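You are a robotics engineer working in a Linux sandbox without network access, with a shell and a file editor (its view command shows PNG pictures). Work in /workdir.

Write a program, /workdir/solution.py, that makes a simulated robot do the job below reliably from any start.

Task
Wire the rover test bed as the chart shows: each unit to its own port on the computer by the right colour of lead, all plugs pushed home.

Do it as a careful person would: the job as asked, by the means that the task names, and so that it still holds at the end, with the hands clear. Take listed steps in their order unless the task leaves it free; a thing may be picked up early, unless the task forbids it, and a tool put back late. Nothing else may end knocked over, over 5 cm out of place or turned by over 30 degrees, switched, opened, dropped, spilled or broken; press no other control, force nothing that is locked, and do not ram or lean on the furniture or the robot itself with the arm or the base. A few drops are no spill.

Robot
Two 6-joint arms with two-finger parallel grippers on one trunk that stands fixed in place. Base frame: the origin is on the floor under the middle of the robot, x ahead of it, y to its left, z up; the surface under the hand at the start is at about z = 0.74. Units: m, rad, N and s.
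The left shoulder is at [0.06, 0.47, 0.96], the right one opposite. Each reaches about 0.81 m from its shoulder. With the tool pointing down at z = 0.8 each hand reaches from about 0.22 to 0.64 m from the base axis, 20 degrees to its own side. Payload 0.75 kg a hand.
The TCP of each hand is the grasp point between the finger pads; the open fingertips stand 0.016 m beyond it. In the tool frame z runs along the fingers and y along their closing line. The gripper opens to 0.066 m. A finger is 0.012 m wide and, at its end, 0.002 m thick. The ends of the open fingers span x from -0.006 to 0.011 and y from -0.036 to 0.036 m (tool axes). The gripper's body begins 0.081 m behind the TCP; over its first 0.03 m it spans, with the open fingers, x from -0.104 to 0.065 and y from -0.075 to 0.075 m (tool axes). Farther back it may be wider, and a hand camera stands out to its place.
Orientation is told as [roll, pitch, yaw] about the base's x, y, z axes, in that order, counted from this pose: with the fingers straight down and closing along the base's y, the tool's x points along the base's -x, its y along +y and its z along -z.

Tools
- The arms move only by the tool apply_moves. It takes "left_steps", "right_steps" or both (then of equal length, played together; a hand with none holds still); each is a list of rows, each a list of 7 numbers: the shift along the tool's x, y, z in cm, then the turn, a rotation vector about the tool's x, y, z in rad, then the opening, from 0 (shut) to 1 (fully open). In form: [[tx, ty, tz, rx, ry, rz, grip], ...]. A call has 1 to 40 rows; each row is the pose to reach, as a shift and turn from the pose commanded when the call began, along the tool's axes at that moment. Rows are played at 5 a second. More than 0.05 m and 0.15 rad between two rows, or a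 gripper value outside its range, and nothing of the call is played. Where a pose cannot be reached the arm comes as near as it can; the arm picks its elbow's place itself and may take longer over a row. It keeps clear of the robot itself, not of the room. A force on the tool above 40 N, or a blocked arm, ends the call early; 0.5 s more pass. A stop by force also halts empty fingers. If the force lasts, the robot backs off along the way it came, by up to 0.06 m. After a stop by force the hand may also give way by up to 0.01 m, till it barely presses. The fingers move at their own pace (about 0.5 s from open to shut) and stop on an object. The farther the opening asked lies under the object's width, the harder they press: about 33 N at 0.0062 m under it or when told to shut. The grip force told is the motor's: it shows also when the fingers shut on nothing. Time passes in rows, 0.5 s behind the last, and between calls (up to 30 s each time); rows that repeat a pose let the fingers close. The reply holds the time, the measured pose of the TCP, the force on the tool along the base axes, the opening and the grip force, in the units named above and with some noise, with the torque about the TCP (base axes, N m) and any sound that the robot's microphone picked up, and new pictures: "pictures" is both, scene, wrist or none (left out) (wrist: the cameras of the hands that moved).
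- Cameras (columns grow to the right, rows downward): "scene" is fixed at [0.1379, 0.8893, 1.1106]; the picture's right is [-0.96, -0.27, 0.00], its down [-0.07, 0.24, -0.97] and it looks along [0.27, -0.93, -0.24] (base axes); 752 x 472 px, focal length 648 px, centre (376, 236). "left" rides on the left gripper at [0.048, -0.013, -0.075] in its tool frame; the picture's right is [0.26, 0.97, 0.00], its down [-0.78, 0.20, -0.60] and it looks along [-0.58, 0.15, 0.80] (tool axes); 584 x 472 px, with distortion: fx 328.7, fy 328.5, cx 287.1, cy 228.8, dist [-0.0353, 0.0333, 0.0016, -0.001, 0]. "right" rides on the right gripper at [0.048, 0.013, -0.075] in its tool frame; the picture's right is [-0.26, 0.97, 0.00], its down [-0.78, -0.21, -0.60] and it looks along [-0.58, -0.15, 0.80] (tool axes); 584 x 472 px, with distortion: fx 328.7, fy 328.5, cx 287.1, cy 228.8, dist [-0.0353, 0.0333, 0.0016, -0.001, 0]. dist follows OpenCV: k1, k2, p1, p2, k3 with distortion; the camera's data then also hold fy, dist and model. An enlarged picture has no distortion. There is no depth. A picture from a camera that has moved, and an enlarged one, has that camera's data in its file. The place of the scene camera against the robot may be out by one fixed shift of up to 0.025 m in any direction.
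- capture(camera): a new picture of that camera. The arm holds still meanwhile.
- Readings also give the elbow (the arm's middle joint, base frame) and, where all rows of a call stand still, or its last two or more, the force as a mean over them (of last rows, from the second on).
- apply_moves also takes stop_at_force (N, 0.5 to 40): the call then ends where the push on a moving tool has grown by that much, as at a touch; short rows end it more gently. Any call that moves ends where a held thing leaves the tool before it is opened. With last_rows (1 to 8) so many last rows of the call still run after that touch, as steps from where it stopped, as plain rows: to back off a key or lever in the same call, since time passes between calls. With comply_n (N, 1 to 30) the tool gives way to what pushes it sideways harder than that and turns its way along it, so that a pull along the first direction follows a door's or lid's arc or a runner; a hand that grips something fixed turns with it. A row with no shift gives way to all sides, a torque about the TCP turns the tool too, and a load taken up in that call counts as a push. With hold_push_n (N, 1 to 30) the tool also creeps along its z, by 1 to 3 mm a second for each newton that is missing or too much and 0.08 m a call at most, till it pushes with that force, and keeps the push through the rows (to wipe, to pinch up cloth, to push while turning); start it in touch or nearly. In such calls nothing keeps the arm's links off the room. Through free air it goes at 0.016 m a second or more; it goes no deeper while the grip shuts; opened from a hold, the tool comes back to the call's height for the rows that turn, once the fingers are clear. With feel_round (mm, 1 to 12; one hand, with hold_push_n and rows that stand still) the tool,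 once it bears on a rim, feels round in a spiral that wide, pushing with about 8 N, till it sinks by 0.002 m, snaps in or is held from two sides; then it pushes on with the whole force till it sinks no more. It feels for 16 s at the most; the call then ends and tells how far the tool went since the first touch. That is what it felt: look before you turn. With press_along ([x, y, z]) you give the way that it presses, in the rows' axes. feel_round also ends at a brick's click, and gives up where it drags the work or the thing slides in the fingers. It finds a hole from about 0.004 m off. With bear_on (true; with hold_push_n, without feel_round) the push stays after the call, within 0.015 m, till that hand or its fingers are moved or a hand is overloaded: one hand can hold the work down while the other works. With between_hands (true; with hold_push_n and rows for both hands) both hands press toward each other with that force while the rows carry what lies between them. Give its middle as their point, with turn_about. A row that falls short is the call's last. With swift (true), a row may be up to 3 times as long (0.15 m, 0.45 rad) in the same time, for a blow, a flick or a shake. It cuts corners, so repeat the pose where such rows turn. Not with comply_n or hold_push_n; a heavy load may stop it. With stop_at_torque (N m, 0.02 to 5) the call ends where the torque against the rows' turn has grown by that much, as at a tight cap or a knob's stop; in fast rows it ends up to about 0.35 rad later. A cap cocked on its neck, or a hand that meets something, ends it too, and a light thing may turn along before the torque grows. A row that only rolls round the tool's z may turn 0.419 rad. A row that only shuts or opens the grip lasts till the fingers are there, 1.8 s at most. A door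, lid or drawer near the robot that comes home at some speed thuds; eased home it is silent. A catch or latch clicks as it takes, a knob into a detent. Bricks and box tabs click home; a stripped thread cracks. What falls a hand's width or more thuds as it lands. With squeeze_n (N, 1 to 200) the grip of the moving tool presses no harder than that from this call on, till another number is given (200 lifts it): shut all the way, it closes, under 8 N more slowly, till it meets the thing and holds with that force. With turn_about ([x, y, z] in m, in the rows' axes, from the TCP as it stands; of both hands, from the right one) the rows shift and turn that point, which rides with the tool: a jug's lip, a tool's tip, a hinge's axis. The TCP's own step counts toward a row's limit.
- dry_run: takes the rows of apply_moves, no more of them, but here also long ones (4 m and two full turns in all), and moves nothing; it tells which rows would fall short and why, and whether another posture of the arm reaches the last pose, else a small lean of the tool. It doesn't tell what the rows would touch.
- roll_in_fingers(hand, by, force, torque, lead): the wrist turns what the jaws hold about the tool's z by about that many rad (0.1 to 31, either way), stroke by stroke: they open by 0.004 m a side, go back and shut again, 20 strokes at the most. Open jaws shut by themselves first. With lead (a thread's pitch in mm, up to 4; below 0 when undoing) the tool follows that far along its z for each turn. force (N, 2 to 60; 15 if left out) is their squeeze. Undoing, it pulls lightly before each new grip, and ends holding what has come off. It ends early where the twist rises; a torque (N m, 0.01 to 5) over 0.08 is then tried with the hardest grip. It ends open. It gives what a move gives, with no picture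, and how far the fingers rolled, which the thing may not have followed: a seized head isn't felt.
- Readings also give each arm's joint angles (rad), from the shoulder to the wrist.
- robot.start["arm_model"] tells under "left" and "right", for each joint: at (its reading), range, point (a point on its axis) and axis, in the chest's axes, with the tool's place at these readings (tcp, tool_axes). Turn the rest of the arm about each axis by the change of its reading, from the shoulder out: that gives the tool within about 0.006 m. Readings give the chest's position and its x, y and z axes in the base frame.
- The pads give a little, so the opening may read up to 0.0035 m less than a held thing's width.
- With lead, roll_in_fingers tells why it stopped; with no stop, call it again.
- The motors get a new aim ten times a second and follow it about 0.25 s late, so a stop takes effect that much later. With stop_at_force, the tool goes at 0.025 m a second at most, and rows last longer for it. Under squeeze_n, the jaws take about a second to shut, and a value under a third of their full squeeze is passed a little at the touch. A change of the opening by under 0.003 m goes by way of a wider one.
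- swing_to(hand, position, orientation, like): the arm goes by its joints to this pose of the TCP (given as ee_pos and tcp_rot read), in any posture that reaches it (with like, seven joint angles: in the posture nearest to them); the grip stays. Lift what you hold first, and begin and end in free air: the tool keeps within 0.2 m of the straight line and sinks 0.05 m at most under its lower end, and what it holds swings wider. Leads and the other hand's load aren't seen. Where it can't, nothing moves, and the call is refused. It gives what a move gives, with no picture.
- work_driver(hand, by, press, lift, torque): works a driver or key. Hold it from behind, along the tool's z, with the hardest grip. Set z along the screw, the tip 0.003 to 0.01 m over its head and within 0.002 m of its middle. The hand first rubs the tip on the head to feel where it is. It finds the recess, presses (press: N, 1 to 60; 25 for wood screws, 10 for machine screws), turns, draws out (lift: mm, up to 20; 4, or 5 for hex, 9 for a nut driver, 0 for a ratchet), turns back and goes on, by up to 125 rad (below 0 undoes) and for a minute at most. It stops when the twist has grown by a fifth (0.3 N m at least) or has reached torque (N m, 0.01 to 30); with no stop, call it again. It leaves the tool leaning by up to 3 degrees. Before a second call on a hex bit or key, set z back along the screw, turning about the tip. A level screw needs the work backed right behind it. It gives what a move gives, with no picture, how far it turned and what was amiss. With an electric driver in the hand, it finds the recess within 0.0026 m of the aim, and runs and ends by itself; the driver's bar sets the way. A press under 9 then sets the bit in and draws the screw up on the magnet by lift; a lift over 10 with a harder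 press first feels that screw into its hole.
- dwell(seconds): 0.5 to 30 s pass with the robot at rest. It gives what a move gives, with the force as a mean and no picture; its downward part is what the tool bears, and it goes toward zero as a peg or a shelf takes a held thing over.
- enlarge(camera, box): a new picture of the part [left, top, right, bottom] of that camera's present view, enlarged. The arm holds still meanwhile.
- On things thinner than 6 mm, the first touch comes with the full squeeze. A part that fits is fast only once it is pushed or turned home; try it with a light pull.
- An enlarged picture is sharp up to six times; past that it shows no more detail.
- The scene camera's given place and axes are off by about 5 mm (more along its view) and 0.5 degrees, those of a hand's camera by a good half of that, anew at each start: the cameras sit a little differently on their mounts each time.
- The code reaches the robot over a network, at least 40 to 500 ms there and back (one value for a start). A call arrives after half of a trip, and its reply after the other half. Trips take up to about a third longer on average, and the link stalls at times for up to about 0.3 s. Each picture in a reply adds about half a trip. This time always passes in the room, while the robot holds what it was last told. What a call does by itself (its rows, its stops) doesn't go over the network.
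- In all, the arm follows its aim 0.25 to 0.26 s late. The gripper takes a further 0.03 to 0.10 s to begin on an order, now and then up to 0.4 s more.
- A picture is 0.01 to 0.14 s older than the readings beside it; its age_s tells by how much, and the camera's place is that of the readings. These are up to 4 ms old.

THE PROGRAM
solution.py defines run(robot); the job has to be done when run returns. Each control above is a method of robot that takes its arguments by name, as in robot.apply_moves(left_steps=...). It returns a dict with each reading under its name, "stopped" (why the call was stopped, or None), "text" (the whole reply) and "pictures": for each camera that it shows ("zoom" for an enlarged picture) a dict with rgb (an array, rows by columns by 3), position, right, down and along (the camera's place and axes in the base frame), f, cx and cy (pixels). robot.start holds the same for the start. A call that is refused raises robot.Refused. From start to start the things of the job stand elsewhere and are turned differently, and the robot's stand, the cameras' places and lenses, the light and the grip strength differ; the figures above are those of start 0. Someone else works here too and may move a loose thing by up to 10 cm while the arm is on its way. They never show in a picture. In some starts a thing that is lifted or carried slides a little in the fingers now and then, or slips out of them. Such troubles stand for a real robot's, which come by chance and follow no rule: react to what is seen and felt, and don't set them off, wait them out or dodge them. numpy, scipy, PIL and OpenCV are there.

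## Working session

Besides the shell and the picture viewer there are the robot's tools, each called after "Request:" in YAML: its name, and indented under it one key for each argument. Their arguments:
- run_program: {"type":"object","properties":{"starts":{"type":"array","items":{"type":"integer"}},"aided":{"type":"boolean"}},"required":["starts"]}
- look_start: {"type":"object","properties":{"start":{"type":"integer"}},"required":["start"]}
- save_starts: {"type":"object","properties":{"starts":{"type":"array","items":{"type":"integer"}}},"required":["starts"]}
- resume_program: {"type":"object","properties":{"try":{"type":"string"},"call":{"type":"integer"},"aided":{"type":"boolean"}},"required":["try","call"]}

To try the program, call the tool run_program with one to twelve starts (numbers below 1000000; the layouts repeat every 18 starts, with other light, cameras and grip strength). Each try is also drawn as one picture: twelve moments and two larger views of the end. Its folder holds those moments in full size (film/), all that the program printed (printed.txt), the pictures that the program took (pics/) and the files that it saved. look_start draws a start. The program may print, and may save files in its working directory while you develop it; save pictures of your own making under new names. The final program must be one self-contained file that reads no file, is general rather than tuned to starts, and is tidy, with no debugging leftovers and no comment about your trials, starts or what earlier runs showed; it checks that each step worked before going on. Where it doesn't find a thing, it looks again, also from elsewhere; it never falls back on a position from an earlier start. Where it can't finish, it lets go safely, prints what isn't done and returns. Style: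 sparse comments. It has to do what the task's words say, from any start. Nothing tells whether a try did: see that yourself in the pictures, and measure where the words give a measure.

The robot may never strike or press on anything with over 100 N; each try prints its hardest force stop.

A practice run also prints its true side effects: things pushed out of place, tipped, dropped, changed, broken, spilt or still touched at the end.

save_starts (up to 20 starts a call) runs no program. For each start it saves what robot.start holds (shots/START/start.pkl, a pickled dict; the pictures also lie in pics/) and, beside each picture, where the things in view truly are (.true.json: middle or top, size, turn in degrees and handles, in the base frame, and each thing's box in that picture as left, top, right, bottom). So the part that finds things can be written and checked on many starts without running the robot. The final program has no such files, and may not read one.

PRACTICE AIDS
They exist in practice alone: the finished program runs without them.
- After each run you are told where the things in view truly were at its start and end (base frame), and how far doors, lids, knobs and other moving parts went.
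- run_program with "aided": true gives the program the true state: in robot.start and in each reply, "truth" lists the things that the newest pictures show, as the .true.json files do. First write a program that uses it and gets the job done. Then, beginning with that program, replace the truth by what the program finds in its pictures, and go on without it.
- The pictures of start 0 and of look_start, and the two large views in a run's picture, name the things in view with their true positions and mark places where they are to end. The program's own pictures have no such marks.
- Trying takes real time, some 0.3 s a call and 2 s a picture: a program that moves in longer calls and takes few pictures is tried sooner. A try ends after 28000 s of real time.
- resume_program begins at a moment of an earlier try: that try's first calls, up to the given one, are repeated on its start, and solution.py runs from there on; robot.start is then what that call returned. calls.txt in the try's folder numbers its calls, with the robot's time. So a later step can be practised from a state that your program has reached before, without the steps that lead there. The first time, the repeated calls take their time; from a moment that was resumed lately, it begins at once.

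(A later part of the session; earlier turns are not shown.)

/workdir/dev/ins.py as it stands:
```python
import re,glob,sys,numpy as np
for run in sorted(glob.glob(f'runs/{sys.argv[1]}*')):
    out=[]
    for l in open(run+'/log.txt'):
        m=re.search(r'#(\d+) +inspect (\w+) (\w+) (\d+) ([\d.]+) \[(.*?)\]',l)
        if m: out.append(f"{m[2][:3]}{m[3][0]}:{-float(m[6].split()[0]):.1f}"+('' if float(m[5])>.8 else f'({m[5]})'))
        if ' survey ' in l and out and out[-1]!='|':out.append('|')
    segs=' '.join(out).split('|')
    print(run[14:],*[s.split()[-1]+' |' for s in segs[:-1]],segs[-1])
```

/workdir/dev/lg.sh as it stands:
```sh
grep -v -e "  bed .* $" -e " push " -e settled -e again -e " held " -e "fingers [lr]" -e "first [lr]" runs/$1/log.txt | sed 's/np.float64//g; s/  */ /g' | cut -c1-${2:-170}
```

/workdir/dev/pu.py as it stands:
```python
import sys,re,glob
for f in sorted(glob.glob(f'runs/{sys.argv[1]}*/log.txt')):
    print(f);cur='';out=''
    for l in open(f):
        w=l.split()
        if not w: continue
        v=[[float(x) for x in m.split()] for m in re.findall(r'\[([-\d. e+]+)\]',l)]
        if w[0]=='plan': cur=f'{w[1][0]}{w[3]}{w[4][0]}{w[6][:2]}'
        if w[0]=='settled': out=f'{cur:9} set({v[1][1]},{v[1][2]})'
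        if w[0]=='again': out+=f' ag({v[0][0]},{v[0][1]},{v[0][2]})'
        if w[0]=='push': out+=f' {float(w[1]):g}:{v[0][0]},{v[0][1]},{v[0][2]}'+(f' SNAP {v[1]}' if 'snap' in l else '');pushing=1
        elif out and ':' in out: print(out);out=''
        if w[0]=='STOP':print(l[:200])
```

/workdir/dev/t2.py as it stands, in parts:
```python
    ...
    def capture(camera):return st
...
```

```bash
cd /workdir; grep "bed right\|first right\|fingers\|plan" runs/020_start35/log.txt | head -70 | cut -c1-130
```

```text
#1 fingers left 0.88 [ 2.8  1.  -0.1  0.2 -0.  -0.3]
#2 fingers left 0.92 [ 2.8  1.  -0.3  0.2  0.  -0.3]
#6 fingers right 1.00 [-1.4 -4.2 -3.5  0.1  0.2 -0.2]
#7 first right 285 0.99 4 [542.9 -43.9 733.   -3.4   0.5  -1.7]
#8   bed right 2 147 1.00 [-2.9 -6.1 -2.4] [-1.3  0.4 -0.7] 
#9   bed right 1 124 0.99 [-0.6 -0.5  0.9] [ 0.3 -0.3 -0.2] 
#11   bed right 1 461 0.87 [-0.8  2.5  0.4] [0.5 0.2 0.4] 
 plan blue 180 left 1.24 lean 36 twist 0 (-111,-32,8) None  
 plan blue 180 left 1.71 lean 33 twist -20 (-110,-32,9) None  
#23   bed right 3 431 0.87 [-1.9  1.4  0.7] [ 0.2 -0.5  0.1] 
 plan blue 69 left 0.17 lean 39 twist 0 (-114,-114,-67) None  
#33   bed right 1 391 0.86 [-12.6 -13.7   6.1] [0.1 1.1 0.1] 
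 plan yellow -180 left 1.82 lean 36 twist 0 (-95,62,6) (-61,-31,-6)  
#40   bed right 1 288 0.85 [ 4.3  2.6 -4.4] [ 0.   0.2 -0.2] 
 plan yellow -180 right 0.00 lean 33 twist 0 (-60,-29,-5) None  
#43   bed right 4 149 0.92 [18.5  6.5  1.3] [ 1.  -1.7  3.4] 
#48   bed right 4 31 0.53 [0. 0. 0.] [0. 0. 0.] POOR
#50   bed right 4 70 0.96 [ 4.5  8.1 -4.6] [-0.6 -1.3  3.9] 
#52   bed right 2 44 0.81 [ 3.9  1.2 -0.5] [ 0.5 -0.8 -0.3] 
#54   bed right 1 54 1.00 [ 1.7  0.4 -1.3] [ 0.  -0.3  0.3] 
#56   bed right 1 309 0.84 [-0.1  7.1 -4.1] [ 1.2  0.7 -0.4] 
#57   bed right 1 137 0.99 [ 0.1  1.2 -0.5] [-0.1 -0.2  0.1] 
 plan yellow -69 right 1.71 lean 33 twist 20 (-149,41,75) None  
#59   bed right 2 71 0.84 [4.6 4.5 4.3] [ 0.5 -0.7 -1.1] 
#63   bed right 2 77 0.83 [ 6.6  3.  -2. ] [ 0.5 -1.4  1.4] 
#65   bed right 1 76 0.95 [ 1.8  1.6 -0.3] [ 0.2 -0.5  0.6] 
#67   bed right 1 80 0.95 [ 3.1  1.  -0.5] [ 0.1 -0.7  0.6] 
#69   bed right 1 73 0.96 [ 1.   1.3 -0.2] [ 0.2 -0.3  0.3] 
#71   bed right 1 76 1.00 [ 2.6  1.6 -0.3] [ 0.2 -0.6  0.6] 
#73   bed right 1 71 1.00 [ 1.6  0.2 -0.9] [ 0.3 -0.   0.2] 
#75   bed right 1 65 1.00 [0.8 1.4 0.2] [-0.2 -0.3  1. ] 
#77   bed right 1 77 1.00 [ 1.6  0.8 -0.7] [ 0.5 -0.4 -0.2] 
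#79   bed right 1 82 1.00 [ 1.7  1.2 -0.4] [ 0.1 -0.5  0.6] 
#81   bed right 1 73 0.95 [ 0.6  0.5 -0.4] [ 0.2 -0.1  0. ] 
#83   bed right 1 302 0.81 [-1.7  4.4 -2.8] [0.8 1.  0.1] 
#84   bed right 1 272 1.00 [0.5 0.3 1. ] [-0.1  0.3 -0.1] 
 plan red 23 left 0.01 lean 33 twist 0 (-76,-13,-31) None  
#93   bed right 1 264 0.89 [0.6 0.3 0.2] [-0.   0.1 -0. ] 
 plan red 295 left 0.49 lean 42 twist 0 (-26,229,26) None  
#103   bed right 1 260 0.88 [0.2 0.  0. ] [ 0.  0. -0.] 
 plan green -23 right 0.00 lean 33 twist 0 (-23,-289,-38) None  
#106   bed right 1 105 0.90 [-0.6  1.6 -2.9] [0.3 0.4 0.7] 
#110   bed right 2 72 1.00 [7.1 0.9 0.5] [ 0.  -1.6  1. ] 
#112   bed right 1 75 1.00 [1.1 0.9 0.1] [ 0.2 -0.3  0.2] 
#114   bed right 1 85 1.00 [3.3 1.3 0. ] [ 0.1 -0.8  0.7] 
#116   bed right 1 68 0.99 [1.  0.7 0.4] [ 0.2 -0.3  0.1] 
#118   bed right 1 75 1.00 [ 2.4  1.  -0. ] [ 0.1 -0.6  0.5] 
#120   bed right 1 62 1.00 [0.8 0.6 0.4] [ 0.2 -0.2  0.1] 
#122   bed right 1 72 0.97 [1.5 1.5 0.7] [-0.1 -0.5  0.9] 
#124   bed right 1 71 1.00 [ 1.3 -0.2 -0.6] [ 0.3 -0.3 -0.3] 
#126   bed right 1 84 0.99 [2.2 1.1 0.4] [ 0.2 -0.6  0.4] 
#128   bed right 1 57 1.00 [0.4 0.1 0.1] [ 0.1 -0.1 -0.1] 
#130   bed right 1 75 1.00 [2.  1.1 0.1] [ 0.1 -0.5  0.4] 
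#132   bed right 1 65 1.00 [ 0.4  0.  -0.1] [ 0.  -0.1 -0. ] 
#134   bed right 4 270 0.74 [-3.1  4.2 -1.8] [1.  1.2 0.2] 
 plan green -23 right 0.14 lean 27 twist 0 (-79,-9,18) None  
#137   bed right 1 109 0.89 [ 8.1  1.9 -0.5] [-0.2 -1.   1.3] 
#140   bed right 1 75 1.00 [1.  1.7 0.3] [-0.  -0.4  0.9] 
#142   bed right 1 68 1.00 [ 1.   0.1 -0.4] [ 0.2 -0.2 -0.2] 
#144   bed right 1 72 1.00 [0.9 1.1 0.5] [ 0.  -0.3  0.5] 
#146   bed right 1 64 1.00 [ 0.5  0.  -0.2] [ 0.2 -0.1 -0.2] 
#148   bed right 1 82 1.00 [1.  1.3 0.5] [ 0.1 -0.3  0.5] 
#150   bed right 1 53 1.00 [ 0.4 -0.6 -0.4] [-0.  -0.  -0.2] 
#152   bed right 1 88 1.00 [0.9 0.9 0.3] [ 0.1 -0.3  0.4] 
#154   bed right 1 60 1.00 [ 0.3 -0.1 -0.3] [ 0.  -0.  -0.1] 
#156   bed right 1 88 1.00 [ 0.6  0.9 -0. ] [ 0.1 -0.2  0.4] 
 TROUBLE the green plug has slid in the fingers
#158   bed right 1 276 0.81 [-2.   2.7 -1.3] [0.6 0.8 0. ] 
 plan green -295 right 0.06 lean 30 twist 0 (-108,-298,-63) None  
#164   bed right 2 80 1.00 [-1.9  1.7 -3.2] [-0.1  0.3  0.8] 
```

```bash
cd /workdir; cat > dev/an21.py <<'E'
import sys,re,glob,numpy as np
np.set_printoptions(precision=1,suppress=True,linewidth=220)
rows=[]
for f in sorted(sum([glob.glob(f'runs/{r}*/log.txt') for r in sys.argv[1:]],[])):
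    tries=0;beds=[];out=[]
    for l in open(f):
        w=l.split()
        if not w: continue
        v=[[float(x) for x in m.split()] for m in re.findall(r'\[([-\d. e+]+)\]',l)]
        if w[0]=='plan': cur=f'{w[1][0]}{w[2]}{w[3][0]}';tries=0;beds=[]
        if w[0]=='settled': tries+=1
        if w[0]=='push' and 'snap' in l and tries: out.append(f'{cur}:{tries}({v[0][0]},{v[0][1]},{v[0][2]})');rows.append((cur,tries,*v[0][:3]));tries=0
        if w[0]=='TROUBLE' and tries: out.append(f'{cur}:X{tries}');tries=0
    print(f[5:-8],' '.join(o for o in out if ':1(' not in o))
t=np.array([r[1] for r in rows]);print(len(t),np.bincount(t))
for k in sorted({r[0] for r in rows}):
    a=np.array([r[1:] for r in rows if r[0]==k]);print(k,len(a),f'{(a[:,0]>1).mean():.2f}',a[:,1:].mean(0),a[:,1:].std(0))
E
python3 dev/an21.py 018 019 020
```

```text
018_start10 g-23r:2(3.1,-0.5,-0.8)
018_start11 
018_start12 
018_start13 y-180r:X6
018_start14 
018_start15 
018_start16 b180l:2(3.2,-0.0,-0.7)
018_start17 b180l:2(1.4,0.4,-1.2) g-23r:2(2.5,0.9,-0.3)
018_start21 y-180r:4(4.4,-0.5,0.3) g-23l:4(0.5,0.8,-0.7)
018_start22 b69l:2(2.0,0.7,-0.2)
018_start26 g-23r:3(1.1,0.3,-0.1)
018_start27 
019_start18 g-295r:2(2.2,-1.6,-0.4)
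019_start19 g-23l:2(2.4,-0.9,-0.5)
019_start24 b69l:2(2.2,1.3,-0.5) g-295r:2(1.4,0.1,-0.8)
019_start25 g-295r:2(2.1,-0.9,-0.2)
019_start29 g-295r:2(0.6,-0.5,-0.8)
019_start31 
019_start33 
019_start34 b69l:2(2.1,-0.3,-0.4) g-23r:2(2.4,-0.9,-0.5)
019_start39 g-23l:4(0.8,0.6,-1.1)
019_start40 g-295r:2(2.0,0.2,-1.5)
019_start44 r23l:2(1.0,0.8,0.9) b69l:2(1.8,0.6,-0.2) g-23r:2(3.0,0.5,-0.5)
019_start45 
020_start20 g-295r:2(1.7,-0.9,-1.3)
020_start23 b69l:2(2.0,2.0,-1.0)
020_start28 b69l:2(1.8,1.1,-0.4)
020_start30 g-23l:2(1.6,0.2,-0.6)
020_start32 
020_start35 b180l:2(1.9,0.1,-0.8) y-180r:2(-3.6,-1.8,0.7) y-69r:5(-4.0,1.0,0.6) g-23r:X6 g-23r:X4 g-23r:X6 g-23r:X6 g-23r:X6 g-23r:X6 g-23r:2(-0.1,1.6,-0.1)
020_start36 g-23l:2(2.4,0.7,-0.8)
020_start43 b180l:2(1.1,0.8,-0.9) b69l:2(1.3,0.2,-0.5)
020_start47 b180l:2(2.7,1.1,-0.4)
020_start51 b69l:2(1.0,0.6,-0.7)
020_start57 g-23l:2(1.6,0.8,-1.2)
020_start62 y-180r:3(1.4,0.8,-0.9) g-295r:3(-0.4,-2.1,-1.4)
286 [  0 249  30   3   3   1]
b180l 36 0.14 [ 1.6  0.6 -0.6] [0.8 0.5 0.3]
b69l 34 0.24 [ 1.7  0.6 -0.6] [0.5 0.6 0.4]
b69r 2 0.00 [ 2.2 -0.4 -0.8] [0.1 0.1 0.6]
g-23l 21 0.29 [ 1.6  0.5 -0.5] [0.7 0.4 0.7]
g-23r 15 0.40 [ 2.  -0.  -0.5] [0.9 0.7 0.4]
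g-295r 36 0.19 [ 2.  -0.4 -0.8] [1.1 0.7 0.4]
r23l 33 0.03 [ 2.   0.5 -0.6] [0.8 0.6 0.4]
r23r 3 0.00 [ 1.4  0.  -0.6] [0.9 0.3 0.4]
r295l 36 0.00 [ 1.9  0.4 -0.4] [1.  0.4 0.3]
y-180r 35 0.09 [ 1.8 -0.3 -0.6] [1.2 0.7 0.4]
y-69l 19 0.00 [ 1.7  0.5 -0.7] [0.4 0.4 0.3]
y-69r 16 0.06 [ 1.4 -0.1 -0.8] [1.5 0.7 0.5]
```

```bash
cd /workdir; cat > solution.py <<'E'
def run(robot):
    s = robot.start
    print(s["right_ee_pos"], s["right_joint angles"], [t for t in robot.capture(camera="right")["truth"] if t["name"] == "green plug"][:1])
E
```

```text
(no output)
```

Request:
resume_program:
  try: "020_start35"
  call: 389
  aided: true

```text
start 35: the program ran to its end; ended at 579 s after 1 calls; force stops 0; side effects: tb green lead a is still touched; picture: runs/022_start35/film.png
truly, at the start (base frame, m): blue lead middle [0.32, -0.132, 0.743]; blue plug middle [0.412, -0.054, 0.747], turned -82.0 degrees; blue plug middle [0.431, -0.183, 0.747], turned -82.0 degrees; red lead middle [0.388, 0.199, 0.743]; red plug middle [0.506, 0.211, 0.747], turned -117.0 degrees; red plug middle [0.448, 0.095, 0.747], turned -118.0 degrees; green lead middle [0.381, -0.29, 0.743]; green plug middle [0.5, -0.3, 0.747], turned -128.0 degrees; green plug middle [0.421, -0.402, 0.747], turned -128.0 degrees; yellow lead middle [0.319, 0.096, 0.744]; yellow plug middle [0.413, 0.171, 0.747], turned -84.0 degrees; yellow plug middle [0.425, 0.041, 0.747], turned -85.0 degrees; wiring chart middle [0.76, 0.063, 0.873], turned -90.0 degrees
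truly, at the end (base frame, m): blue lead middle [0.424, 0.103, 0.756]; blue plug middle [0.522, 0.16, 0.779], turned -90.0 degrees; blue plug middle [0.522, 0.049, 0.78], turned -90.0 degrees; red lead middle [0.447, 0.139, 0.769]; red plug middle [0.52, 0.275, 0.78], turned -90.0 degrees; red plug middle [0.521, 0.003, 0.78], turned -91.0 degrees; green lead middle [0.4, -0.146, 0.753]; green plug middle [0.511, -0.046, 0.777], turned -92.0 degrees; green plug middle [0.42, -0.317, 0.747], turned -160.0 degrees; yellow lead middle [0.422, -0.141, 0.76]; yellow plug middle [0.52, -0.089, 0.78], turned -91.0 degrees; yellow plug middle [0.52, -0.2, 0.78], turned -91.0 degrees; wiring chart middle [0.76, 0.063, 0.873], turned -90.0 degrees
[0.5177, -0.0511, 0.7928] [0.866, 1.04, 0.0, 0.826, -0.447, 1.101, 1.105] [{'name': 'green plug', 'centre': [0.511, -0.046, 0.777], 'size': [0.017, 0.014, 0.047], 'yaw': -92.0, 'tilt': 87, 'foot_top_z': [0.769, 0.785]}]
```

Request:
resume_program:
  try: "020_start35"
  call: 395
  aided: true

```text
start 35: the program ran to its end; ended at 586 s after 1 calls; force stops 0; side effects: tb green lead a is still touched; picture: runs/023_start35/film.png
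truly, at the start (base frame, m): blue lead middle [0.32, -0.132, 0.743]; blue plug middle [0.412, -0.054, 0.747], turned -82.0 degrees; blue plug middle [0.431, -0.183, 0.747], turned -82.0 degrees; red lead middle [0.388, 0.199, 0.743]; red plug middle [0.506, 0.211, 0.747], turned -117.0 degrees; red plug middle [0.448, 0.095, 0.747], turned -118.0 degrees; green lead middle [0.381, -0.29, 0.743]; green plug middle [0.5, -0.3, 0.747], turned -128.0 degrees; green plug middle [0.421, -0.402, 0.747], turned -128.0 degrees; yellow lead middle [0.319, 0.096, 0.744]; yellow plug middle [0.413, 0.171, 0.747], turned -84.0 degrees; yellow plug middle [0.425, 0.041, 0.747], turned -85.0 degrees; wiring chart middle [0.76, 0.063, 0.873], turned -90.0 degrees
truly, at the end (base frame, m): blue lead middle [0.424, 0.103, 0.756]; blue plug middle [0.522, 0.16, 0.779], turned -90.0 degrees; blue plug middle [0.522, 0.049, 0.78], turned -90.0 degrees; red lead middle [0.447, 0.139, 0.769]; red plug middle [0.52, 0.275, 0.78], turned -90.0 degrees; red plug middle [0.521, 0.003, 0.78], turned -91.0 degrees; green lead middle [0.401, -0.145, 0.754]; green plug middle [0.512, -0.042, 0.778], turned -91.0 degrees; green plug middle [0.42, -0.317, 0.747], turned -160.0 degrees; yellow lead middle [0.422, -0.141, 0.76]; yellow plug middle [0.52, -0.089, 0.78], turned -91.0 degrees; yellow plug middle [0.52, -0.2, 0.78], turned -91.0 degrees; wiring chart middle [0.76, 0.063, 0.873], turned -90.0 degrees
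[0.5178, -0.047, 0.7931] [0.871, 1.051, 0.0, 0.808, -0.449, 1.103, 1.094] [{'name': 'green plug', 'centre': [0.512, -0.042, 0.778], 'size': [0.017, 0.014, 0.047], 'yaw': -91.0, 'tilt': 88, 'foot_top_z': [0.77, 0.786]}]
```

```bash
cd /workdir; cp dev/old020.py solution.py; cat dev/c_view.py
```

```text
def excess(tone, colour):
    r, g, b = np.moveaxis(tone, -1, 0)
    if colour == "red":
        return (r - np.maximum(1.5 * g - 0.5 * b, b)).clip(0) / 0.7
    if colour == "yellow":
        return (np.minimum(r, g) - b - 0.5 * np.abs(r - g)).clip(0) / 0.5
    if colour == "green":
        return (g - np.maximum(r, 0.3 * r + 0.7 * b)).clip(0) / 0.45
    return (b - np.maximum(r, 0.3 * r + 0.7 * g)).clip(0) / 0.55


class View:
    """A picture without distortion."""

    def __init__(self, picture):
        self.f = float(picture["f"])
        self.centre = np.array([picture["cx"], picture["cy"]], float)
        rgb = np.ascontiguousarray(picture["rgb"])
        self.size = np.array(rgb.shape[1::-1])
        if picture.get("dist") is not None:
            ideal = np.array([[self.f, 0, self.centre[0]], [0, self.f, self.centre[1]], [0, 0, 1]])
            real = ideal.copy()
            real[1, 1] = picture.get("fy", self.f)
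            maps = cv2.initUndistortRectifyMap(real, np.array(picture["dist"], float), None, ideal,
                                               tuple(self.size.tolist()), cv2.CV_32FC1)
            rgb = cv2.remap(rgb, *maps, cv2.INTER_CUBIC, borderMode=cv2.BORDER_REPLICATE)
        self.rgb = cv2.GaussianBlur(rgb.astype(np.float32), (0, 0), 0.6)
        self.grey = np.log(self.rgb.mean(2) + 15)
        dots = self.rgb[::4, ::4].reshape(-1, 3) + 1
        plain = dots.min(1) * (dots.min(1) > 0.68 * dots.max(1))
        self.white = np.median(dots[plain >= np.quantile(plain, 0.75)], 0)
        self.tone = self.rgb / self.white
        self.free = np.ones_like(self.grey)

    def tint(self, colour):
        """How much of a lead's colour each pixel holds: about 1 on the lead, 0 on grey."""
        return excess(self.tone, colour) / (self.tone.max(2) + 0.06)

    def other_leads(self, colour):
        return [self.tint(other) > 0.45 for other in CHART if other != colour]

    def only(self, colour):
        """The same picture with the other leads masked out."""
        view = copy.copy(self)
        view.free = self.free * (cv2.dilate(np.any(self.other_leads(colour), 0).astype(np.uint8), np.ones((3, 3))) == 0)
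        return view

    def cutout(self, colour):
        """From -1 on a lead to 0 beside it, in step with the light, so that blur leaves its edges in place."""
        amount = excess(self.tone.clip(0) ** 2.2, colour)
        nearby = cv2.blur(cv2.dilate(amount, np.ones((21, 21))), (9, 9))
        return -amount / (nearby + 0.02)

    def project(self, points):
        return points[..., :2] / np.maximum(points[..., 2:], 5.0) * self.f + self.centre

    def rays(self, pixels):
        flat = (np.asarray(pixels, float) - self.centre) / self.f
        return np.concatenate([flat, np.ones_like(flat[..., :1])], -1)

    def inside(self, pixels, margin=3):
        return ((pixels >= margin) & (pixels <= self.size - 1 - margin)).all(-1)

    def shows(self, points):
        pixels = self.project(points)
        return self.inside(pixels) & (sample(self.free, pixels) > 0.5)


def sample(image, pixels):
    flat = np.clip(pixels, -9999, 9999).reshape(-1, 2).astype(np.float32)
    grid = np.pad(flat, ((0, 1024 - len(flat) % 1024), (0, 0))).reshape(-1, 1024, 2)
    values = cv2.remap(image, grid, None, cv2.INTER_LINEAR, borderMode=cv2.BORDER_REPLICATE)
    return values.reshape((-1,) + image.shape[2:])[:len(flat)].reshape(pixels.shape[:-1] + image.shape[2:])


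# An outline has one row per edge point: place, direction of the edge, direction to its brighter side, kind.
STEP, LINE, EITHER = 0, 1, 2


def segment(a, b, bright, kind=STEP, spacing=1.5):
    a, b = np.array(a, float), np.array(b, float)
    n = max(2, int(np.linalg.norm(b - a) / spacing))
    places = a + (np.arange(n)[:, None] + 0.5) / n * (b - a)
    return np.c_[places, np.tile(np.r_[unit(b - a), bright, kind], (n, 1))]


def in_picture(view, T, outline):
    points = apply(T, outline[:, :3])
    plane = np.cross(points, outline[:, 3:6] @ T[:3, :3].T)
    side = np.sign((plane * (outline[:, 6:9] @ T[:3, :3].T)).sum(1, keepdims=True))
    return points, view.project(points), unit(plane[:, :2] * side)


def find_edges(image, pixels, normals, kinds, reach, least):
    """Distance along each normal to the best edge within reach, and that edge's weight."""
    span = int(np.ceil(np.max(reach))) + 3
    steps = np.arange(-span, span + 1)
    across = normals[:, ::-1] * [1, -1]
    grid = pixels[:, None] + steps[:, None] * normals[:, None]
    profile = np.mean([sample(image, grid + k * across[:, None]) for k in (-2, -1, 0, 1, 2)], 0)
    slope = (profile[:, 3:-1] - profile[:, 1:-3]) * 0.6 + (profile[:, 4:] - profile[:, :-4]) * 0.3
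    dip = (profile[:, 4:] + profile[:, :-4]) / 2 - profile[:, 2:-2]
    kinds = kinds[:, None]
    answer = np.where(kinds == STEP, slope, np.where(kinds == LINE, dip, np.abs(slope)))
    steps, mid = steps[3:-3], answer[:, 1:-1]
    peak = (mid >= answer[:, 2:]) & (mid > answer[:, :-2]) & (mid > least)
    near = np.exp(-(steps / np.reshape(reach, (-1, 1))) ** 2)
    best = np.argmax(peak * mid * near, 1)
    row = np.arange(len(best))
    a, b, c = (answer[row, best + k] for k in range(3))
    distance = steps[best] + np.clip(0.5 * (a - c) / np.minimum(a - 2 * b + c, -1e-9), -1, 1)
    return distance, peak[row, best] * np.clip(b / (3 * least), 0, 1)


def edge_jacobian(view, T, outline, points, normals):
    slope = np.c_[normals, -(normals * points[:, :2]).sum(1) / points[:, 2]] * view.f / points[:, 2:]
    slope = slope @ T[:3, :3]
    return np.c_[slope, np.cross(outline[:, :3], slope)]


def box_outline(eye, low, high, radius, spacing, kind=STEP):
    """The straight parts of a rounded box's silhouette, brighter side outward."""
    middle, half = np.add(low, high) / 2, np.subtract(high, low) / 2 - radius
    rows = [np.zeros((0, 10))]
    for k, a, b, way in itertools.product(range(3), (1, -1), (1, -1), (1, -1)):
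        along, u, v = np.roll(np.eye(3), -k, 0) * [[1], [a], [b]]
        core = middle + (u + v) * half
        to_eye = np.array([u, v]) @ (eye - core)
        angle = np.arctan2(to_eye[1], to_eye[0]) + way * np.arccos(radius / max(radius, np.linalg.norm(to_eye)))
        if min(np.cos(angle), np.sin(angle)) >= 0:
            out = u * np.cos(angle) + v * np.sin(angle)
            rim = core + out * radius
            rows.append(segment(rim - along * half, rim + along * half, out, kind, spacing))
    return np.vstack(rows)


def through_box(starts, end, low, high):
    """Which of the straight ways from starts to end pass through the box."""
    way = end - starts
    way = np.where(np.abs(way) < 1e-9, 1e-9, way)
    a, b = (np.array(low) - starts) / way, (np.array(high) - starts) / way
    return np.minimum(a, b).max(-1).clip(0) < np.maximum(a, b).min(-1).clip(None, 1)


class Fit:
    """A model's pose in the camera frame, found by drawing its outline onto the edges of a picture."""

    def __init__(self, view, image, free, outline_from, start, prior, stiffness, reaches, least):
        T = start
        for reach in reaches:
            outline = outline_from(inverse(T)[:3, 3])
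            points, pixels, normals = in_picture(view, T, outline)
            shown = view.inside(pixels) & (points[:, 2] > 30) & (sample(free, pixels) > 0.5)
            self.pose, self.outline, self.matched = T, outline[shown], np.zeros(shown.sum(), bool)
            if shown.sum() < 8:
                break
            points, pixels, normals = points[shown], pixels[shown], normals[shown]
            distance, strength = find_edges(image, pixels, normals, self.outline[:, 9], reach, least)
            J = edge_jacobian(view, T, self.outline, points, normals)
            noise = 0.6 + 0.12 * view.f / points[:, 2]
            pull, step = stiffness @ offset(inverse(T) @ prior), np.zeros(6)
            for scale in (1, 0.6, 0.4, 0.3, 0.25, 0.25):
                w = strength / (1 + ((distance - J @ step) / (scale * reach)) ** 2) / noise ** 2
                self.information = J.T @ (w[:, None] * J)
                step = np.linalg.solve(self.information + stiffness, J.T @ (w * distance) + pull)
            self.matched = (strength > 0) & (np.abs(distance - J @ step) < 0.6 + noise)
            self.pose = T = moved(T, step)
        self.count = int(self.matched.sum())
        self.share = self.count / max(1, len(self.matched))


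def best_shift(view, image, free, outline, starts, span, blur):
    """The pose, among starts shifted across the view by up to span, whose outline lies best on edges."""
    slope = np.dstack(np.gradient(cv2.GaussianBlur(image, (0, 0), blur))[::-1]) * free[..., None]
    slope /= np.linalg.norm(slope, axis=2, keepdims=True) + 0.06 / blur
    slope[[0, -1]] = slope[:, [0, -1]] = 0
    best = -np.inf, starts[0]
    for T in starts:
        points, pixels, normals = in_picture(view, T, outline)
        use = np.flatnonzero(view.inside(pixels, -20) & (points[:, 2] > 30) & (outline[:, 9] != LINE))
        if len(use) < 8:
            continue
        use = use[::1 + len(use) // 250]
        step = blur * np.median(points[use, 2]) / view.f
        n = int(np.ceil(span / step))
        shifts = np.mgrid[-n:n + 1, -n:n + 1, :1].reshape(3, -1).T * step
        answer = (sample(slope, view.project(points[use] + shifts[:, None])) * normals[use]).sum(2)
        score = np.where(outline[use, 9] == EITHER, np.abs(answer), answer).mean(1)
        if score.max() > best[0]:
            best = score.max(), pose(shifts[score.argmax()]) @ T
    return best[1]
```

```bash
cd /workdir; for r in 018 019 020; do python3 dev/pu.py $r; done | grep -v SNAP | grep -v "^ " | awk '/^runs/{f=$1; next} {if (f !~ /020_start35/) print substr(f,6,11), $0}' | cut -c1-190; python3 dev/pu.py 020_start35 | head -14 | cut -c1-190; python3 dev/ins.py 020 | cut -c1-250
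```

```text
018_start10 gright039 set(0.0,-0.4) 0:-6.0,2.1,0.2 1.5:-5.8,2.0,-0.0 4:-5.5,2.3,-1.2 7:-5.4,2.3,-1.6
018_start13 yright333 set(0.3,-0.1) 0:-6.7,0.2,1.0 1.5:-5.2,0.7,0.8 4:-4.7,1.2,0.4 7:-4.6,1.3,0.2 10:-4.4,1.4,0.1 13:-3.8,1.5,-0.5 16:-3.8,1.5,-1.2 19:-3.7,1.6,-1.3 19:-3.7,1.7,-1.3
018_start13 yright333 set(-0.1,-0.0) 0:-7.3,-0.0,0.0 1.5:-5.5,0.1,0.1 4:-4.8,1.3,-1.5 7:-4.3,1.5,-1.7 10:-4.3,1.5,-1.6 13:-4.1,1.4,-1.6 16:-3.8,1.4,-1.6 19:-3.7,1.5,-1.8 19:-3.6,1.6,-1.8
018_start13 yright333 set(-0.1,1.6) 0:-6.3,0.9,2.1 1.5:-5.7,1.7,1.8 4:-5.4,2.0,1.4 7:-5.3,2.3,1.5
018_start13 yright333 set(-0.1,-1.7) 0:-6.1,1.3,-0.1 1.5:-4.8,1.4,-1.3 4:-3.6,1.4,-2.3 7:-2.9,1.4,-2.5 10:-2.2,1.3,-2.9 13:-2.2,1.3,-2.8 16:-2.1,1.5,-2.7 19:-1.9,1.4,-2.6 19:-1.8,1.3,-2.6
018_start13 yright333 set(1.0,0.1) 0:-6.1,2.3,0.3 1.5:-5.2,3.7,0.0 4:-5.0,3.9,-0.0 7:-5.0,3.9,-0.0 10:-4.9,4.0,0.0 13:-4.7,4.1,-0.5 16:-4.7,4.2,-0.3 19:-4.6,4.4,-0.3 19:-4.6,4.4,-0.3
018_start13 yright333 set(-0.7,0.5) 0:-6.3,-0.6,1.4 1.5:-5.6,1.2,0.3 4:-5.4,1.2,0.3 7:-5.2,1.2,0.1 10:-5.2,1.3,0.1 13:-4.7,1.4,-0.6 16:-4.7,1.6,-0.6 19:-4.4,1.6,-1.0 19:-4.3,1.7,-1.0
018_start14 
018_start16 bleft242  set(-0.2,-0.5) 0:-9.5,-1.4,-1.2 1.5:-9.5,-2.0,-1.1 4:-9.3,-2.2,-1.1 7:-9.1,-2.6,-0.8
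018_start17 bleft133  set(0.6,-1.8) 0:-11.5,-2.2,0.5 1.5:-11.4,-2.4,0.3 4:-11.3,-2.2,-0.1 7:-10.9,-1.8,-0.3
018_start17 gright033 set(0.2,-0.4) 0:-6.3,1.3,0.8 1.5:-5.9,2.1,0.8 4:-5.7,2.9,0.6 7:-5.6,3.3,-0.3
018_start21 yright333 set(2.5,-1.0) 0:-13.3,2.8,-1.2 1.5:-13.4,2.1,-1.7 4:-13.0,1.4,-1.3 7:-12.9,1.4,-1.3
018_start21 yright333 set(-0.5,0.0) 0:-10.8,3.7,-1.8 1.5:-10.7,3.7,-1.8 4:-10.6,3.7,-1.6 7:-10.5,3.5,-1.3
018_start21 yright333 set(0.7,1.3) 0:-9.8,3.2,-1.6 1.5:-9.7,3.2,-1.7 4:-9.6,3.2,-1.6 7:-9.3,3.3,-1.5
018_start21 gleft033  set(0.5,-0.3) 0:-7.0,-2.1,-1.4 1.5:-7.1,-2.1,-1.4 4:-7.0,-2.1,-1.4 7:-6.8,-2.1,-1.1
018_start21 gleft033  set(-0.4,0.0) 0:-6.9,-1.4,0.4 1.5:-7.0,-1.7,-0.3 4:-6.9,-2.1,-1.0 7:-6.8,-1.8,-0.6
018_start21 gleft033  set(0.3,1.0) 0:-7.2,-2.0,1.1 1.5:-7.0,-2.4,1.0 4:-7.0,-2.3,0.9 7:-7.0,-2.3,0.9
018_start22 bleft030  set(-0.1,0.1) 0:-11.0,-1.1,0.3 1.5:-10.8,-1.4,-0.0 4:-10.7,-1.6,-0.2 7:-10.6,-1.7,-0.4
018_start26 
018_start26 gright033 set(0.0,-0.1) 0:-6.6,1.5,-0.4 1.5:-6.6,2.3,-0.7 4:-6.3,2.4,-0.5 7:-6.1,2.5,-0.4
018_start26 gright033 set(1.2,1.5) 0:-6.8,1.3,2.0 1.5:-6.5,2.2,0.7 4:-6.5,2.8,-0.1 7:-6.5,2.9,-0.4
019_start18 gright033 set(0.3,-0.3) 0:-7.0,0.6,-0.3 1.5:-6.9,0.6,-1.0 4:-6.6,0.5,-0.8 7:-6.5,0.4,-0.8
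019_start19 gleft036  set(0.1,-2.4) 0:-6.7,-1.2,1.7 1.5:-6.6,-1.6,1.4 4:-6.7,-1.8,1.1 7:-6.4,-2.5,0.9
019_start24 bleft033  set(0.3,0.1) 0:-10.7,-2.6,0.3 1.5:-10.6,-2.6,0.0 4:-10.5,-2.7,0.1 7:-10.4,-2.7,0.1
019_start24 gright030 set(0.3,-0.2) 0:-7.1,1.1,-0.5 1.5:-6.8,1.4,-1.0 4:-6.5,1.5,-1.4 7:-6.6,1.9,-1.7
019_start25 gright033 set(0.2,0.2) 0:-6.7,1.5,-0.0 1.5:-6.4,1.6,-0.4 4:-6.2,1.8,-0.6 7:-6.0,1.8,-0.8
019_start29 gright033 set(-0.3,0.4) 0:-6.6,1.3,-1.2 1.5:-6.4,1.5,-1.1 4:-6.1,1.8,-0.9 7:-6.3,1.8,-0.4
019_start34 bleft033  set(-0.5,-0.1) 0:-10.9,-3.2,1.2 1.5:-10.8,-3.1,1.0 4:-10.8,-3.0,0.5 7:-10.7,-3.2,0.4
019_start34 gright036 set(0.3,-0.1) 0:-5.9,1.4,0.9 1.5:-5.7,2.2,-0.1 4:-5.6,2.4,-0.2 7:-5.4,2.5,-0.3
019_start39 gleft033  set(0.2,-0.0) 0:-7.0,-2.7,2.3 1.5:-7.0,-3.3,2.1 4:-7.0,-3.3,2.0 7:-6.8,-3.4,1.8
019_start39 gleft033  set(0.0,0.8) 0:-7.2,-2.8,1.1 1.5:-7.1,-3.0,0.8 4:-7.0,-3.1,0.6 7:-6.9,-3.2,0.3
019_start39 gleft033  set(-0.3,1.2) 0:-7.0,-1.9,-0.1 1.5:-6.9,-2.2,-0.2 4:-6.9,-2.3,0.0 7:-6.8,-2.3,0.3
019_start40 gright033 set(-0.0,-0.0) 0:-6.1,1.2,-0.5 1.5:-5.9,2.7,-0.9 4:-5.8,2.8,-1.0 7:-5.6,2.9,-0.9
019_start44 
019_start44 
019_start44 rleft045  set(0.5,2.3) 0:-6.6,-2.0,1.2 1.5:-6.3,-2.0,1.1 4:-6.2,-2.0,1.0 7:-6.1,-1.7,1.0
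019_start44 bleft033  set(-1.6,1.7) 0:-11.2,-1.9,-1.0 1.5:-11.0,-2.0,-0.9 4:-10.9,-1.9,-0.7 7:-10.8,-1.8,-0.8
019_start44 gright033 set(-0.0,0.5) 0:-6.6,1.5,0.1 1.5:-6.4,2.0,-0.0 4:-6.4,2.7,-0.3 7:-6.2,2.7,-0.8
020_start20 gright042 set(0.4,-0.3) 0:-6.1,0.7,-0.0 1.5:-5.8,1.7,-1.8 4:-5.7,2.0,-1.9 7:-5.6,2.2,-1.8
020_start23 bleft030  set(-0.2,-1.0) 0:-10.9,-3.0,4.0 1.5:-10.6,-2.0,2.3 4:-10.4,-1.8,2.3 7:-10.2,-1.7,2.2
020_start28 bleft030  set(-0.2,0.3) 0:-11.3,-1.1,-0.2 1.5:-11.2,-1.0,-0.3 4:-10.7,-1.2,-0.7 7:-10.5,-1.2,-1.1
020_start30 gleft139  set(-1.4,0.5) 0:-7.2,-1.9,-0.0 1.5:-7.2,-2.2,-0.1 4:-7.1,-2.4,-0.1 7:-6.9,-2.7,0.1
020_start30 
020_start30 
020_start36 gleft033  set(0.4,-0.3) 0:-7.1,-2.8,0.6 1.5:-6.9,-2.9,0.5 4:-6.9,-2.8,0.5 7:-6.8,-2.9,0.4
020_start43 bleft030  set(-0.3,0.1) 0:-11.0,-1.7,-0.7 1.5:-10.8,-1.4,-1.4 4:-10.8,-1.5,-1.5 7:-10.6,-1.8,-1.3
020_start43 
020_start43 bleft030  set(-0.4,-0.2) 0:-11.2,-1.8,0.7 1.5:-11.0,-2.6,-0.0 4:-10.7,-3.1,-0.3 7:-10.6,-2.8,-0.1
020_start43 
020_start43 
020_start47 bleft042  set(-1.7,0.4) 0:-10.8,-1.5,-0.5 1.5:-10.7,-1.7,-1.1 4:-10.6,-1.3,-1.4 7:-10.4,-1.1,-1.6
020_start51 bleft033  set(-0.5,-0.3) 0:-10.9,-1.2,-0.7 1.5:-10.7,-1.5,-1.2 4:-10.5,-2.2,-1.1 7:-10.4,-2.5,-1.0
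020_start57 gleft030  set(-0.7,1.4) 0:-7.1,-2.1,-0.5 1.5:-7.0,-2.3,-0.3 4:-6.9,-2.4,-0.3 7:-6.8,-2.3,-0.4
020_start62 yright033 set(4.5,-0.6) 0:-12.4,5.2,-1.4 1.5:-12.6,5.0,-1.7 4:-11.7,4.5,-0.9 7:-9.4,4.7,0.5
020_start62 yright033 set(-0.0,-0.5) 0:-5.3,-1.3,1.2 1.5:-4.8,-0.8,0.4 4:-4.7,-0.3,0.1 7:-4.5,0.3,-0.5 10:-4.1,0.8,-1.1 13:-3.3,0.6,-1.7 16:-2.9,0.5,-2.2 19:-2.2,0.5,-2.0 19:-2.1,0.5,-1.9
020_start62 gright030 set(2.3,-4.9) 0:-16.7,3.6,-7.0
020_start62 gright030 set(3.2,1.1) 0:-9.2,2.9,-1.0 1.5:-9.4,3.0,-1.4 4:-9.3,3.1,-1.4 7:-9.1,2.9,-1.2
runs/020_start35/log.txt
bleft133  set(-0.9,1.0) 0:-11.1,-2.4,1.1 1.5:-10.9,-2.5,0.3 4:-10.8,-2.6,-0.1 7:-10.7,-2.6,-0.2
bleft133  set(-0.4,0.2) 0:-9.7,0.6,0.2 1.5:-7.7,-0.2,-0.3 4:-4.6,0.2,-0.1 7:-2.1,-0.2,-0.6 10:1.9,0.1,-0.8 SNAP [-17.7, 5.0, 3.1]
bleft039  set(-0.5,0.3) 0:-11.3,-0.8,-1.4 1.5:-8.7,0.6,-0.8 4:-4.8,0.7,-0.9 7:-2.1,0.5,-1.0 10:2.9,0.9,-1.1 SNAP [-17.2, 7.8, 0.7]
yright033 set(2.4,-4.4) 0:-15.2,2.3,-3.9 1.5:-15.8,1.9,-1.7 4:-15.9,1.7,-1.6 7:-15.9,1.8,-1.4
yright033 set(-1.8,0.9) 0:-7.8,-1.6,0.7 1.5:-6.9,-1.5,0.7 4:-3.6,-1.8,0.7 SNAP [-13.4, -5.3, 2.9]
yright133 set(0.4,0.5) 0:-10.3,0.9,0.3 1.5:-9.8,0.6,0.3 4:-9.1,1.0,0.4 7:-8.4,1.2,0.1
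yright133 set(-0.4,-0.2) 0:-10.0,0.9,1.4 1.5:-9.4,0.5,1.1 4:-8.6,0.6,1.2 7:-6.2,1.0,1.3
yright133 set(0.4,0.8) 0:-9.3,0.5,1.0 1.5:-8.5,0.3,1.0 4:-7.6,0.6,0.7 7:-7.1,1.0,0.7
yright133 set(-0.2,-1.7) 0:-11.1,0.9,-2.0 1.5:-11.8,0.6,-2.2 4:-11.7,1.1,-2.2 7:-11.4,1.5,-2.2
yright133 set(0.3,0.4) 0:-9.6,0.5,0.3 1.5:-8.4,0.6,0.5 4:-7.2,0.7,0.4 7:-4.0,1.0,0.6 SNAP [-15.7, -10.5, 4.2]
rleft033  set(0.1,0.1) 0:-6.5,0.5,-0.8 1.5:-4.7,0.8,-1.1 4:-2.8,0.7,-1.0 7:0.6,0.8,-0.9 10:2.6,0.6,-1.3 SNAP [-26.7, 15.8, 3.4]
rleft042  set(0.7,-0.6) 0:-7.3,0.5,-0.4 1.5:-6.0,0.2,-0.5 4:-4.9,0.4,-0.5 7:-2.5,0.4,-0.4 10:0.4,0.5,-0.6 SNAP [-14.3, 1.0, 2.2]
gright033 set(0.5,-0.2) 0:-10.7,0.9,0.0 1.5:-11.1,0.7,-0.2 4:-10.0,1.0,0.1 7:-9.2,1.2,0.0
20 MOTr:0.3 | DRIr:0.3 | POWl:0.4 | BATl:0.5 | CAMl:0.4 | CAMl:0.6 | RADr:0.6 |  POWl:0.4 RADr:0.7 DRIr:0.7 CAMl:0.5 MOTr:0.8 CAMl:0.4 BATl:0.3 RADr:0.7
23 MOTr:0.5 | DRIr:0.5 | BATl:0.8 | POWl:0.5 | POWl:0.5 | CAMl:0.7 | CAMl:0.6 | RADr:0.6 |  POWr:0.7 RADr:0.6 DRIr:0.6 CAMl:0.5 MOTr:0.6 CAMl:0.4 BATl:0.6 RADr:1.1
28 MOTr:0.3 | DRIr:0.7 | CAMl:0.2 | CAMl:0.4 | RADr:0.9 | RADl:1.7 | POWl:0.3 | RADl:1.7 | RADr:1.3 |  POWl:0.4 RADl:1.1(0.75) DRIr:0.8 CAMl:0.5 MOTr:0.4 CAMl:0.4 BATl:0.4 RADr:1.0
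30 CAMl:0.2 | CAMl:0.5 | RADr:0.7 | RADl:0.5 | MOTr:0.4 | DRIl:0.4 | POWl:1.3 | POWl:1.4 | POWl:1.5 | MOTr:1.3 | RADr:1.4 | BATl:1.5 |  RADl:0.5 POWl:0.4 CAMl:0.6 DRIl:0.4 CAMl:0.8 MOTr:1.3 RADr:1.5 BATl:0.6
32 MOTr:0.6 | DRIr:1.8 | DRIr:1.9 | CAMl:1.6 | CAMl:1.6 | CAMl:1.6 | CAMr:0.5 | RADr:1.0 | RADr:1.0 | POWr:0.6 | DRIr:2.2 | CAMl:1.6 |  RADr:1.1 POWr:0.6 CAMr:0.8 DRIr:1.0 MOTr:0.7 CAMl:0.8 RADr:0.9 BATl:0.2
35 CAMl:0.8 | CAMl:0.5 | CAMl:0.5 | MOTr:1.1 | DRIr:1.1 | POWl:0.6 | BATl:2.0 | BATl:2.1 | BATl:1.7 | RADr:1.0 | RADr:1.0 | RADr:1.0 | RADr:1.1 | RADr:1.0 | RADr:1.0 | CAMl:1.4 | BATl:2.1 | DRIr:1.2 |  POWl:0.5 RADl:0.4 CAMl:0.6 DRIr:0.8 MOTr:1.2 CAM
36 MOTr:0.4 | MOTr:0.6 | DRIl:0.3 | POWl:1.2 | CAMl:1.4 | RADr:1.4 | RADl:0.2 | RADl:0.3 | RADl:0.2 | RADl:0.3 | RADl:0.4 | RADl:0.3 | RADl:0.3 | POWl:1.3 | CAMl:1.3 | CAMl:1.7 | RADr:3.3 | RADr:3.2 | RADr:2.8 | RADr:2.6 |  RADl:0.4 POWl:0.5 DRIl:0.8
43 MOTr:0.6 | DRIl:1.2 | CAMl:0.7 | CAMl:1.0 | CAMl:0.6 | RADl:0.3 | RADr:1.9 | POWl:0.5 | POWl:0.5 | POWl:0.4 | POWl:0.5 | DRIl:3.2(0.75) | RADr:2.0 | BATl:1.6 | MOTr:1.3 | RADr:1.7 |  RADl:0.7 POWl:0.6 CAMl:1.0 DRIl:0.6(0.72) CAMl:1.2 MOTr:0.9 BATl
47 CAMl:0.8 | CAMl:0.6 | MOTr:0.3 | DRIl:0.5 | POWl:0.6 | RADl:0.4 |  POWl:0.6 RADl:0.6 CAMl:0.8 DRIl:0.5 CAMl:0.6 MOTr:0.6 BATl:0.6 RADr:1.0
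51 CAMl:1.8 | CAMl:1.7 | MOTr:0.8 | MOTr:0.7 | MOTr:0.5 | MOTr:0.7 | DRIl:0.4 | RADr:0.5 | RADl:1.8 | POWl:0.7 | RADl:1.8 | CAMl:2.6 | CAMl:2.2 | BATl:1.8 | RADr:1.5 |  POWl:0.6 RADl:1.2 DRIl:0.4 CAMl:1.2 MOTr:1.0 CAMl:1.2 BATl:0.6 RADr:1.4
57 CAMl:0.5 | CAMl:0.2 | CAMl:0.5 | RADr:0.5 | RADr:0.3 | RADl:0.4 | RADl:0.4 | MOTr:0.7 | DRIl:0.9 | POWl:0.5 | BATl:1.8 |  RADl:0.5 POWl:0.5 CAMl:1.0 DRIl:1.0 CAMl:0.9 MOTr:0.5 RADr:0.8 BATl:0.5
62 MOTr:0.4 | DRIr:0.2 | BATl:0.7 | POWr:1.2 | CAMl:0.7 | CAMl:0.5 | RADr:0.4 | RADr:0.4 |  RADr:0.3 POWl:1.2 DRIr:0.4 CAMl:0.3 MOTr:0.4 CAMl:0.7 BATl:0.8 RADr:0.1
```

```bash
cd /workdir; sh dev/lg.sh 020_start36 150 | grep -v "inspect\|order\|hover" | sed -n 1,75p
```

```text
 survey 33.90 r(-45,228,-11) r(-72,97,-14) b(-130,-19,16) b(-106,-147,16) y(-106,-67,6) y(-112,59,-2) g(-55,-237,-3) g(-40,-110,-8) []
 plan yellow -180 right 0.00 lean 33 twist 0 (-106,-67,6) None 
 parting 0 [4.0, 4.0, 4.0, 4.0, 4.0]
#12 near [1.0] 118 [ 0.3 0.1 -0.7 0.1 0.2 0.3] [-106.1 -67.5 6.1 0.2 0.1 2.8]
 grip [0.8 0.2 0.5] 16.00 [-2.7 -7.1 2. ]
#13 caught [0 0 0]
 tow -180.00 (-112,59,-2) 0.00
 survey 77.70 r(-46,229,-11) r(-72,100,-13) b(-107,-148,11) b(-130,-16,21) y(-113,66,43) g(-41,-110,-7) g(-56,-239,-6) []
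 plan green -23 right 0.98 lean 18 twist 0 (-41,-110,-7) (-62,-26,16) ASIDE
#23 near [1.0] 110 [ 0.5 -0.5 -1. 0.2 -0.6 0.2] [ -38.9 -110.7 5.5 -0.1 0.5 -6.7]
 grip [-1.1 0.4 -0.4] 16.00 [-3.5 -7.1 1.2]
 survey 104.30 r(-46,228,-12) r(-72,99,-14) b(-106,-145,11) b(-130,-16,22) y(-114,67,49) g(-55,-238,-6) g(-60,-23,18) []
 plan yellow -69 left 0.00 lean 33 twist 0 (-114,67,49) None 
 parting -12 [3.0, 0.6, 0.5, 0.0, 0.0]
#29 near [1.0] 125 [-0.1 2.6 -0.4 -1.2 0. 1.5] [-115. 68.1 6.6 -0.5 0.7 49.6]
 grip [-0.8 0.3 0.1] 16.00 [ 1.2 -1.7 2.8]
#30 caught [0 0 0]
 survey 148.10 r(-45,228,-11) r(-72,97,-15) b(-86,-44,34) b(-105,-145,15) g(-45,-30,31) g(-54,-237,-7) []
 plan red 23 left 0.12 lean 36 twist 0 (-72,97,-15) None 
#40 near [1.0] 107 [ 1.1 0.4 -0.7 0.3 -0.7 0. ] [-70.4 99.9 6.6 0.2 -0.4 -11.9]
 grip [ 0.2 -0.7 -0.1] 16.00 [-2.1 2.7 2.2]
 tow 23.00 (-45,228,-11) 0.21
 survey 191.40 r(-43,229,22) b(-87,-42,33) b(-106,-146,15) g(-46,-31,31) g(-54,-238,-7) []
 plan red 295 left 0.41 lean 42 twist 0 (-43,229,22) None 
#50 near [1.0] 103 [ 2.2 0.3 -1. -0.1 -1.5 -0.5] [-42.3 230.3 6.9 0. -0.2 22.9]
 grip [ 0.4 -1. -0.1] 16.00 [-3.2 1.7 3.4]
 survey 240.60 b(-87,-43,34) b(-106,-146,15) g(-46,-31,31) g(-55,-238,-6) []
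 plan blue 180 left 0.09 lean 30 twist 0 (-87,-43,34) None 
 parting 6 [4.0, 4.0, 0.0, 0.0, 0.0]
#58 near [1.0] 105 [-4. -3.1 -0.6 -0.2 0.7 9. ] [-88.3 -46.6 5.8 -1.1 3.9 33.5]
 grip [ 0.4 2.4 -1. ] 16.00 [ 2.8 -3.6 0.2]
#59 caught [0 0 0]
 tow 280.00 (-110,-21,-75) 1.58
 survey 293.90 g(-55,-241,-25) g(-37,-58,-5) ['blue']
 plan green -295 right 0.00 lean 33 twist 0 (-55,-241,-25) None 
 parting 0 [4.0, 4.0, 4.0, 4.0, 4.0]
#69 near [1.0] 117 [ 1.6 0.2 -1.1 0.9 0.2 0.4] [ -54.8 -241.7 6.3 0.1 0.6 -23. ]
 grip [ 0.1 0.1 -0.9] 16.00 [ 0.2 -0.4 0.7]
#70 caught [0 0 0]
 tow -295.00 (-37,-58,-5) 2.89
 survey 338.20 g(-59,-53,21) ['blue']
 plan green -23 left 0.00 lean 33 twist 0 (-59,-53,21) None 
 parting 12 [4.0, 0.0, 0.0, 0.0, 0.0]
#80 near [1.0] 124 [-0.6 1.2 -0.8 -0.2 -1.3 2.7] [-59.3 -51.6 6.4 -0.1 1.6 23.3]
 grip [0.4 0.9 0.5] 16.00 [ 2.4 -4.4 3.2]
#81 caught [0 0 0]
 NOSNAP
 EXTRA yellow 0.31(-76,-47,124)
 survey 400.60 b(-67,-94,-75) []
 plan blue 69 left 7.74 lean 11 twist 0 (-97,-14,-50) (-180,86,-50) CABLE 
 TROUBLE the blue cable is not where it was seen
 survey 415.10 b(-67,-93,-75) []
 plan blue 69 left 10.85 lean 11 twist 0 (-95,-12,-50) (-179,88,-50) CABLE 
 TROUBLE the blue cable is not where it was seen
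 EXTRA yellow 0.33(-76,-47,123)
 survey 429.60 b(-66,-92,-75) []
 plan blue 69 left 13.95 lean 0 twist 0 (-96,-12,-55) (-219,25,-42) CABLE 
 TROUBLE the blue cable is not where it was seen
 survey 444.40 b(-66,-91,-75) []
 plan blue 69 left 16.92 lean 0 twist 0 (-95,-12,-55) (-219,24,-41) CABLE 
 TROUBLE the blue cable is not where it was seen
 EXTRA yellow 0.31(-76,-47,123)
 survey 459.20 b(-66,-91,-76) []
 plan blue 69 left 5.26 lean 45 twist 20 (-66,-91,-76) None 
 plan blue 69 left 2.28 lean 45 twist 20 (-48,-103,-39) None 
 plan blue 69 right 4.51 lean -18 twist 0 (-64,-97,-113) (-125,-13,-68) 
#116 no bed
 plan blue 69 left 2.53 lean 18 twist 0 (-60,-94,-54) (-121,-10,-48) ASIDE
 TROUBLE the blue plug does not lie as it was seen
 survey 488.50 b(-58,-96,-51) []
 plan blue 69 left 2.04 lean 11 twist 0 (-131,-20,-56) (-181,54,-56) CABLE 
 cable 22 -0.17 7.21
 grip [ 0.9 0.1 -0. ] 0.00 [-1.6 2.3 1.8]
 drawn 0.00 [ 2.6 -4.3 -3.2]
 survey 509.90 b(-126,-26,-46) []
```

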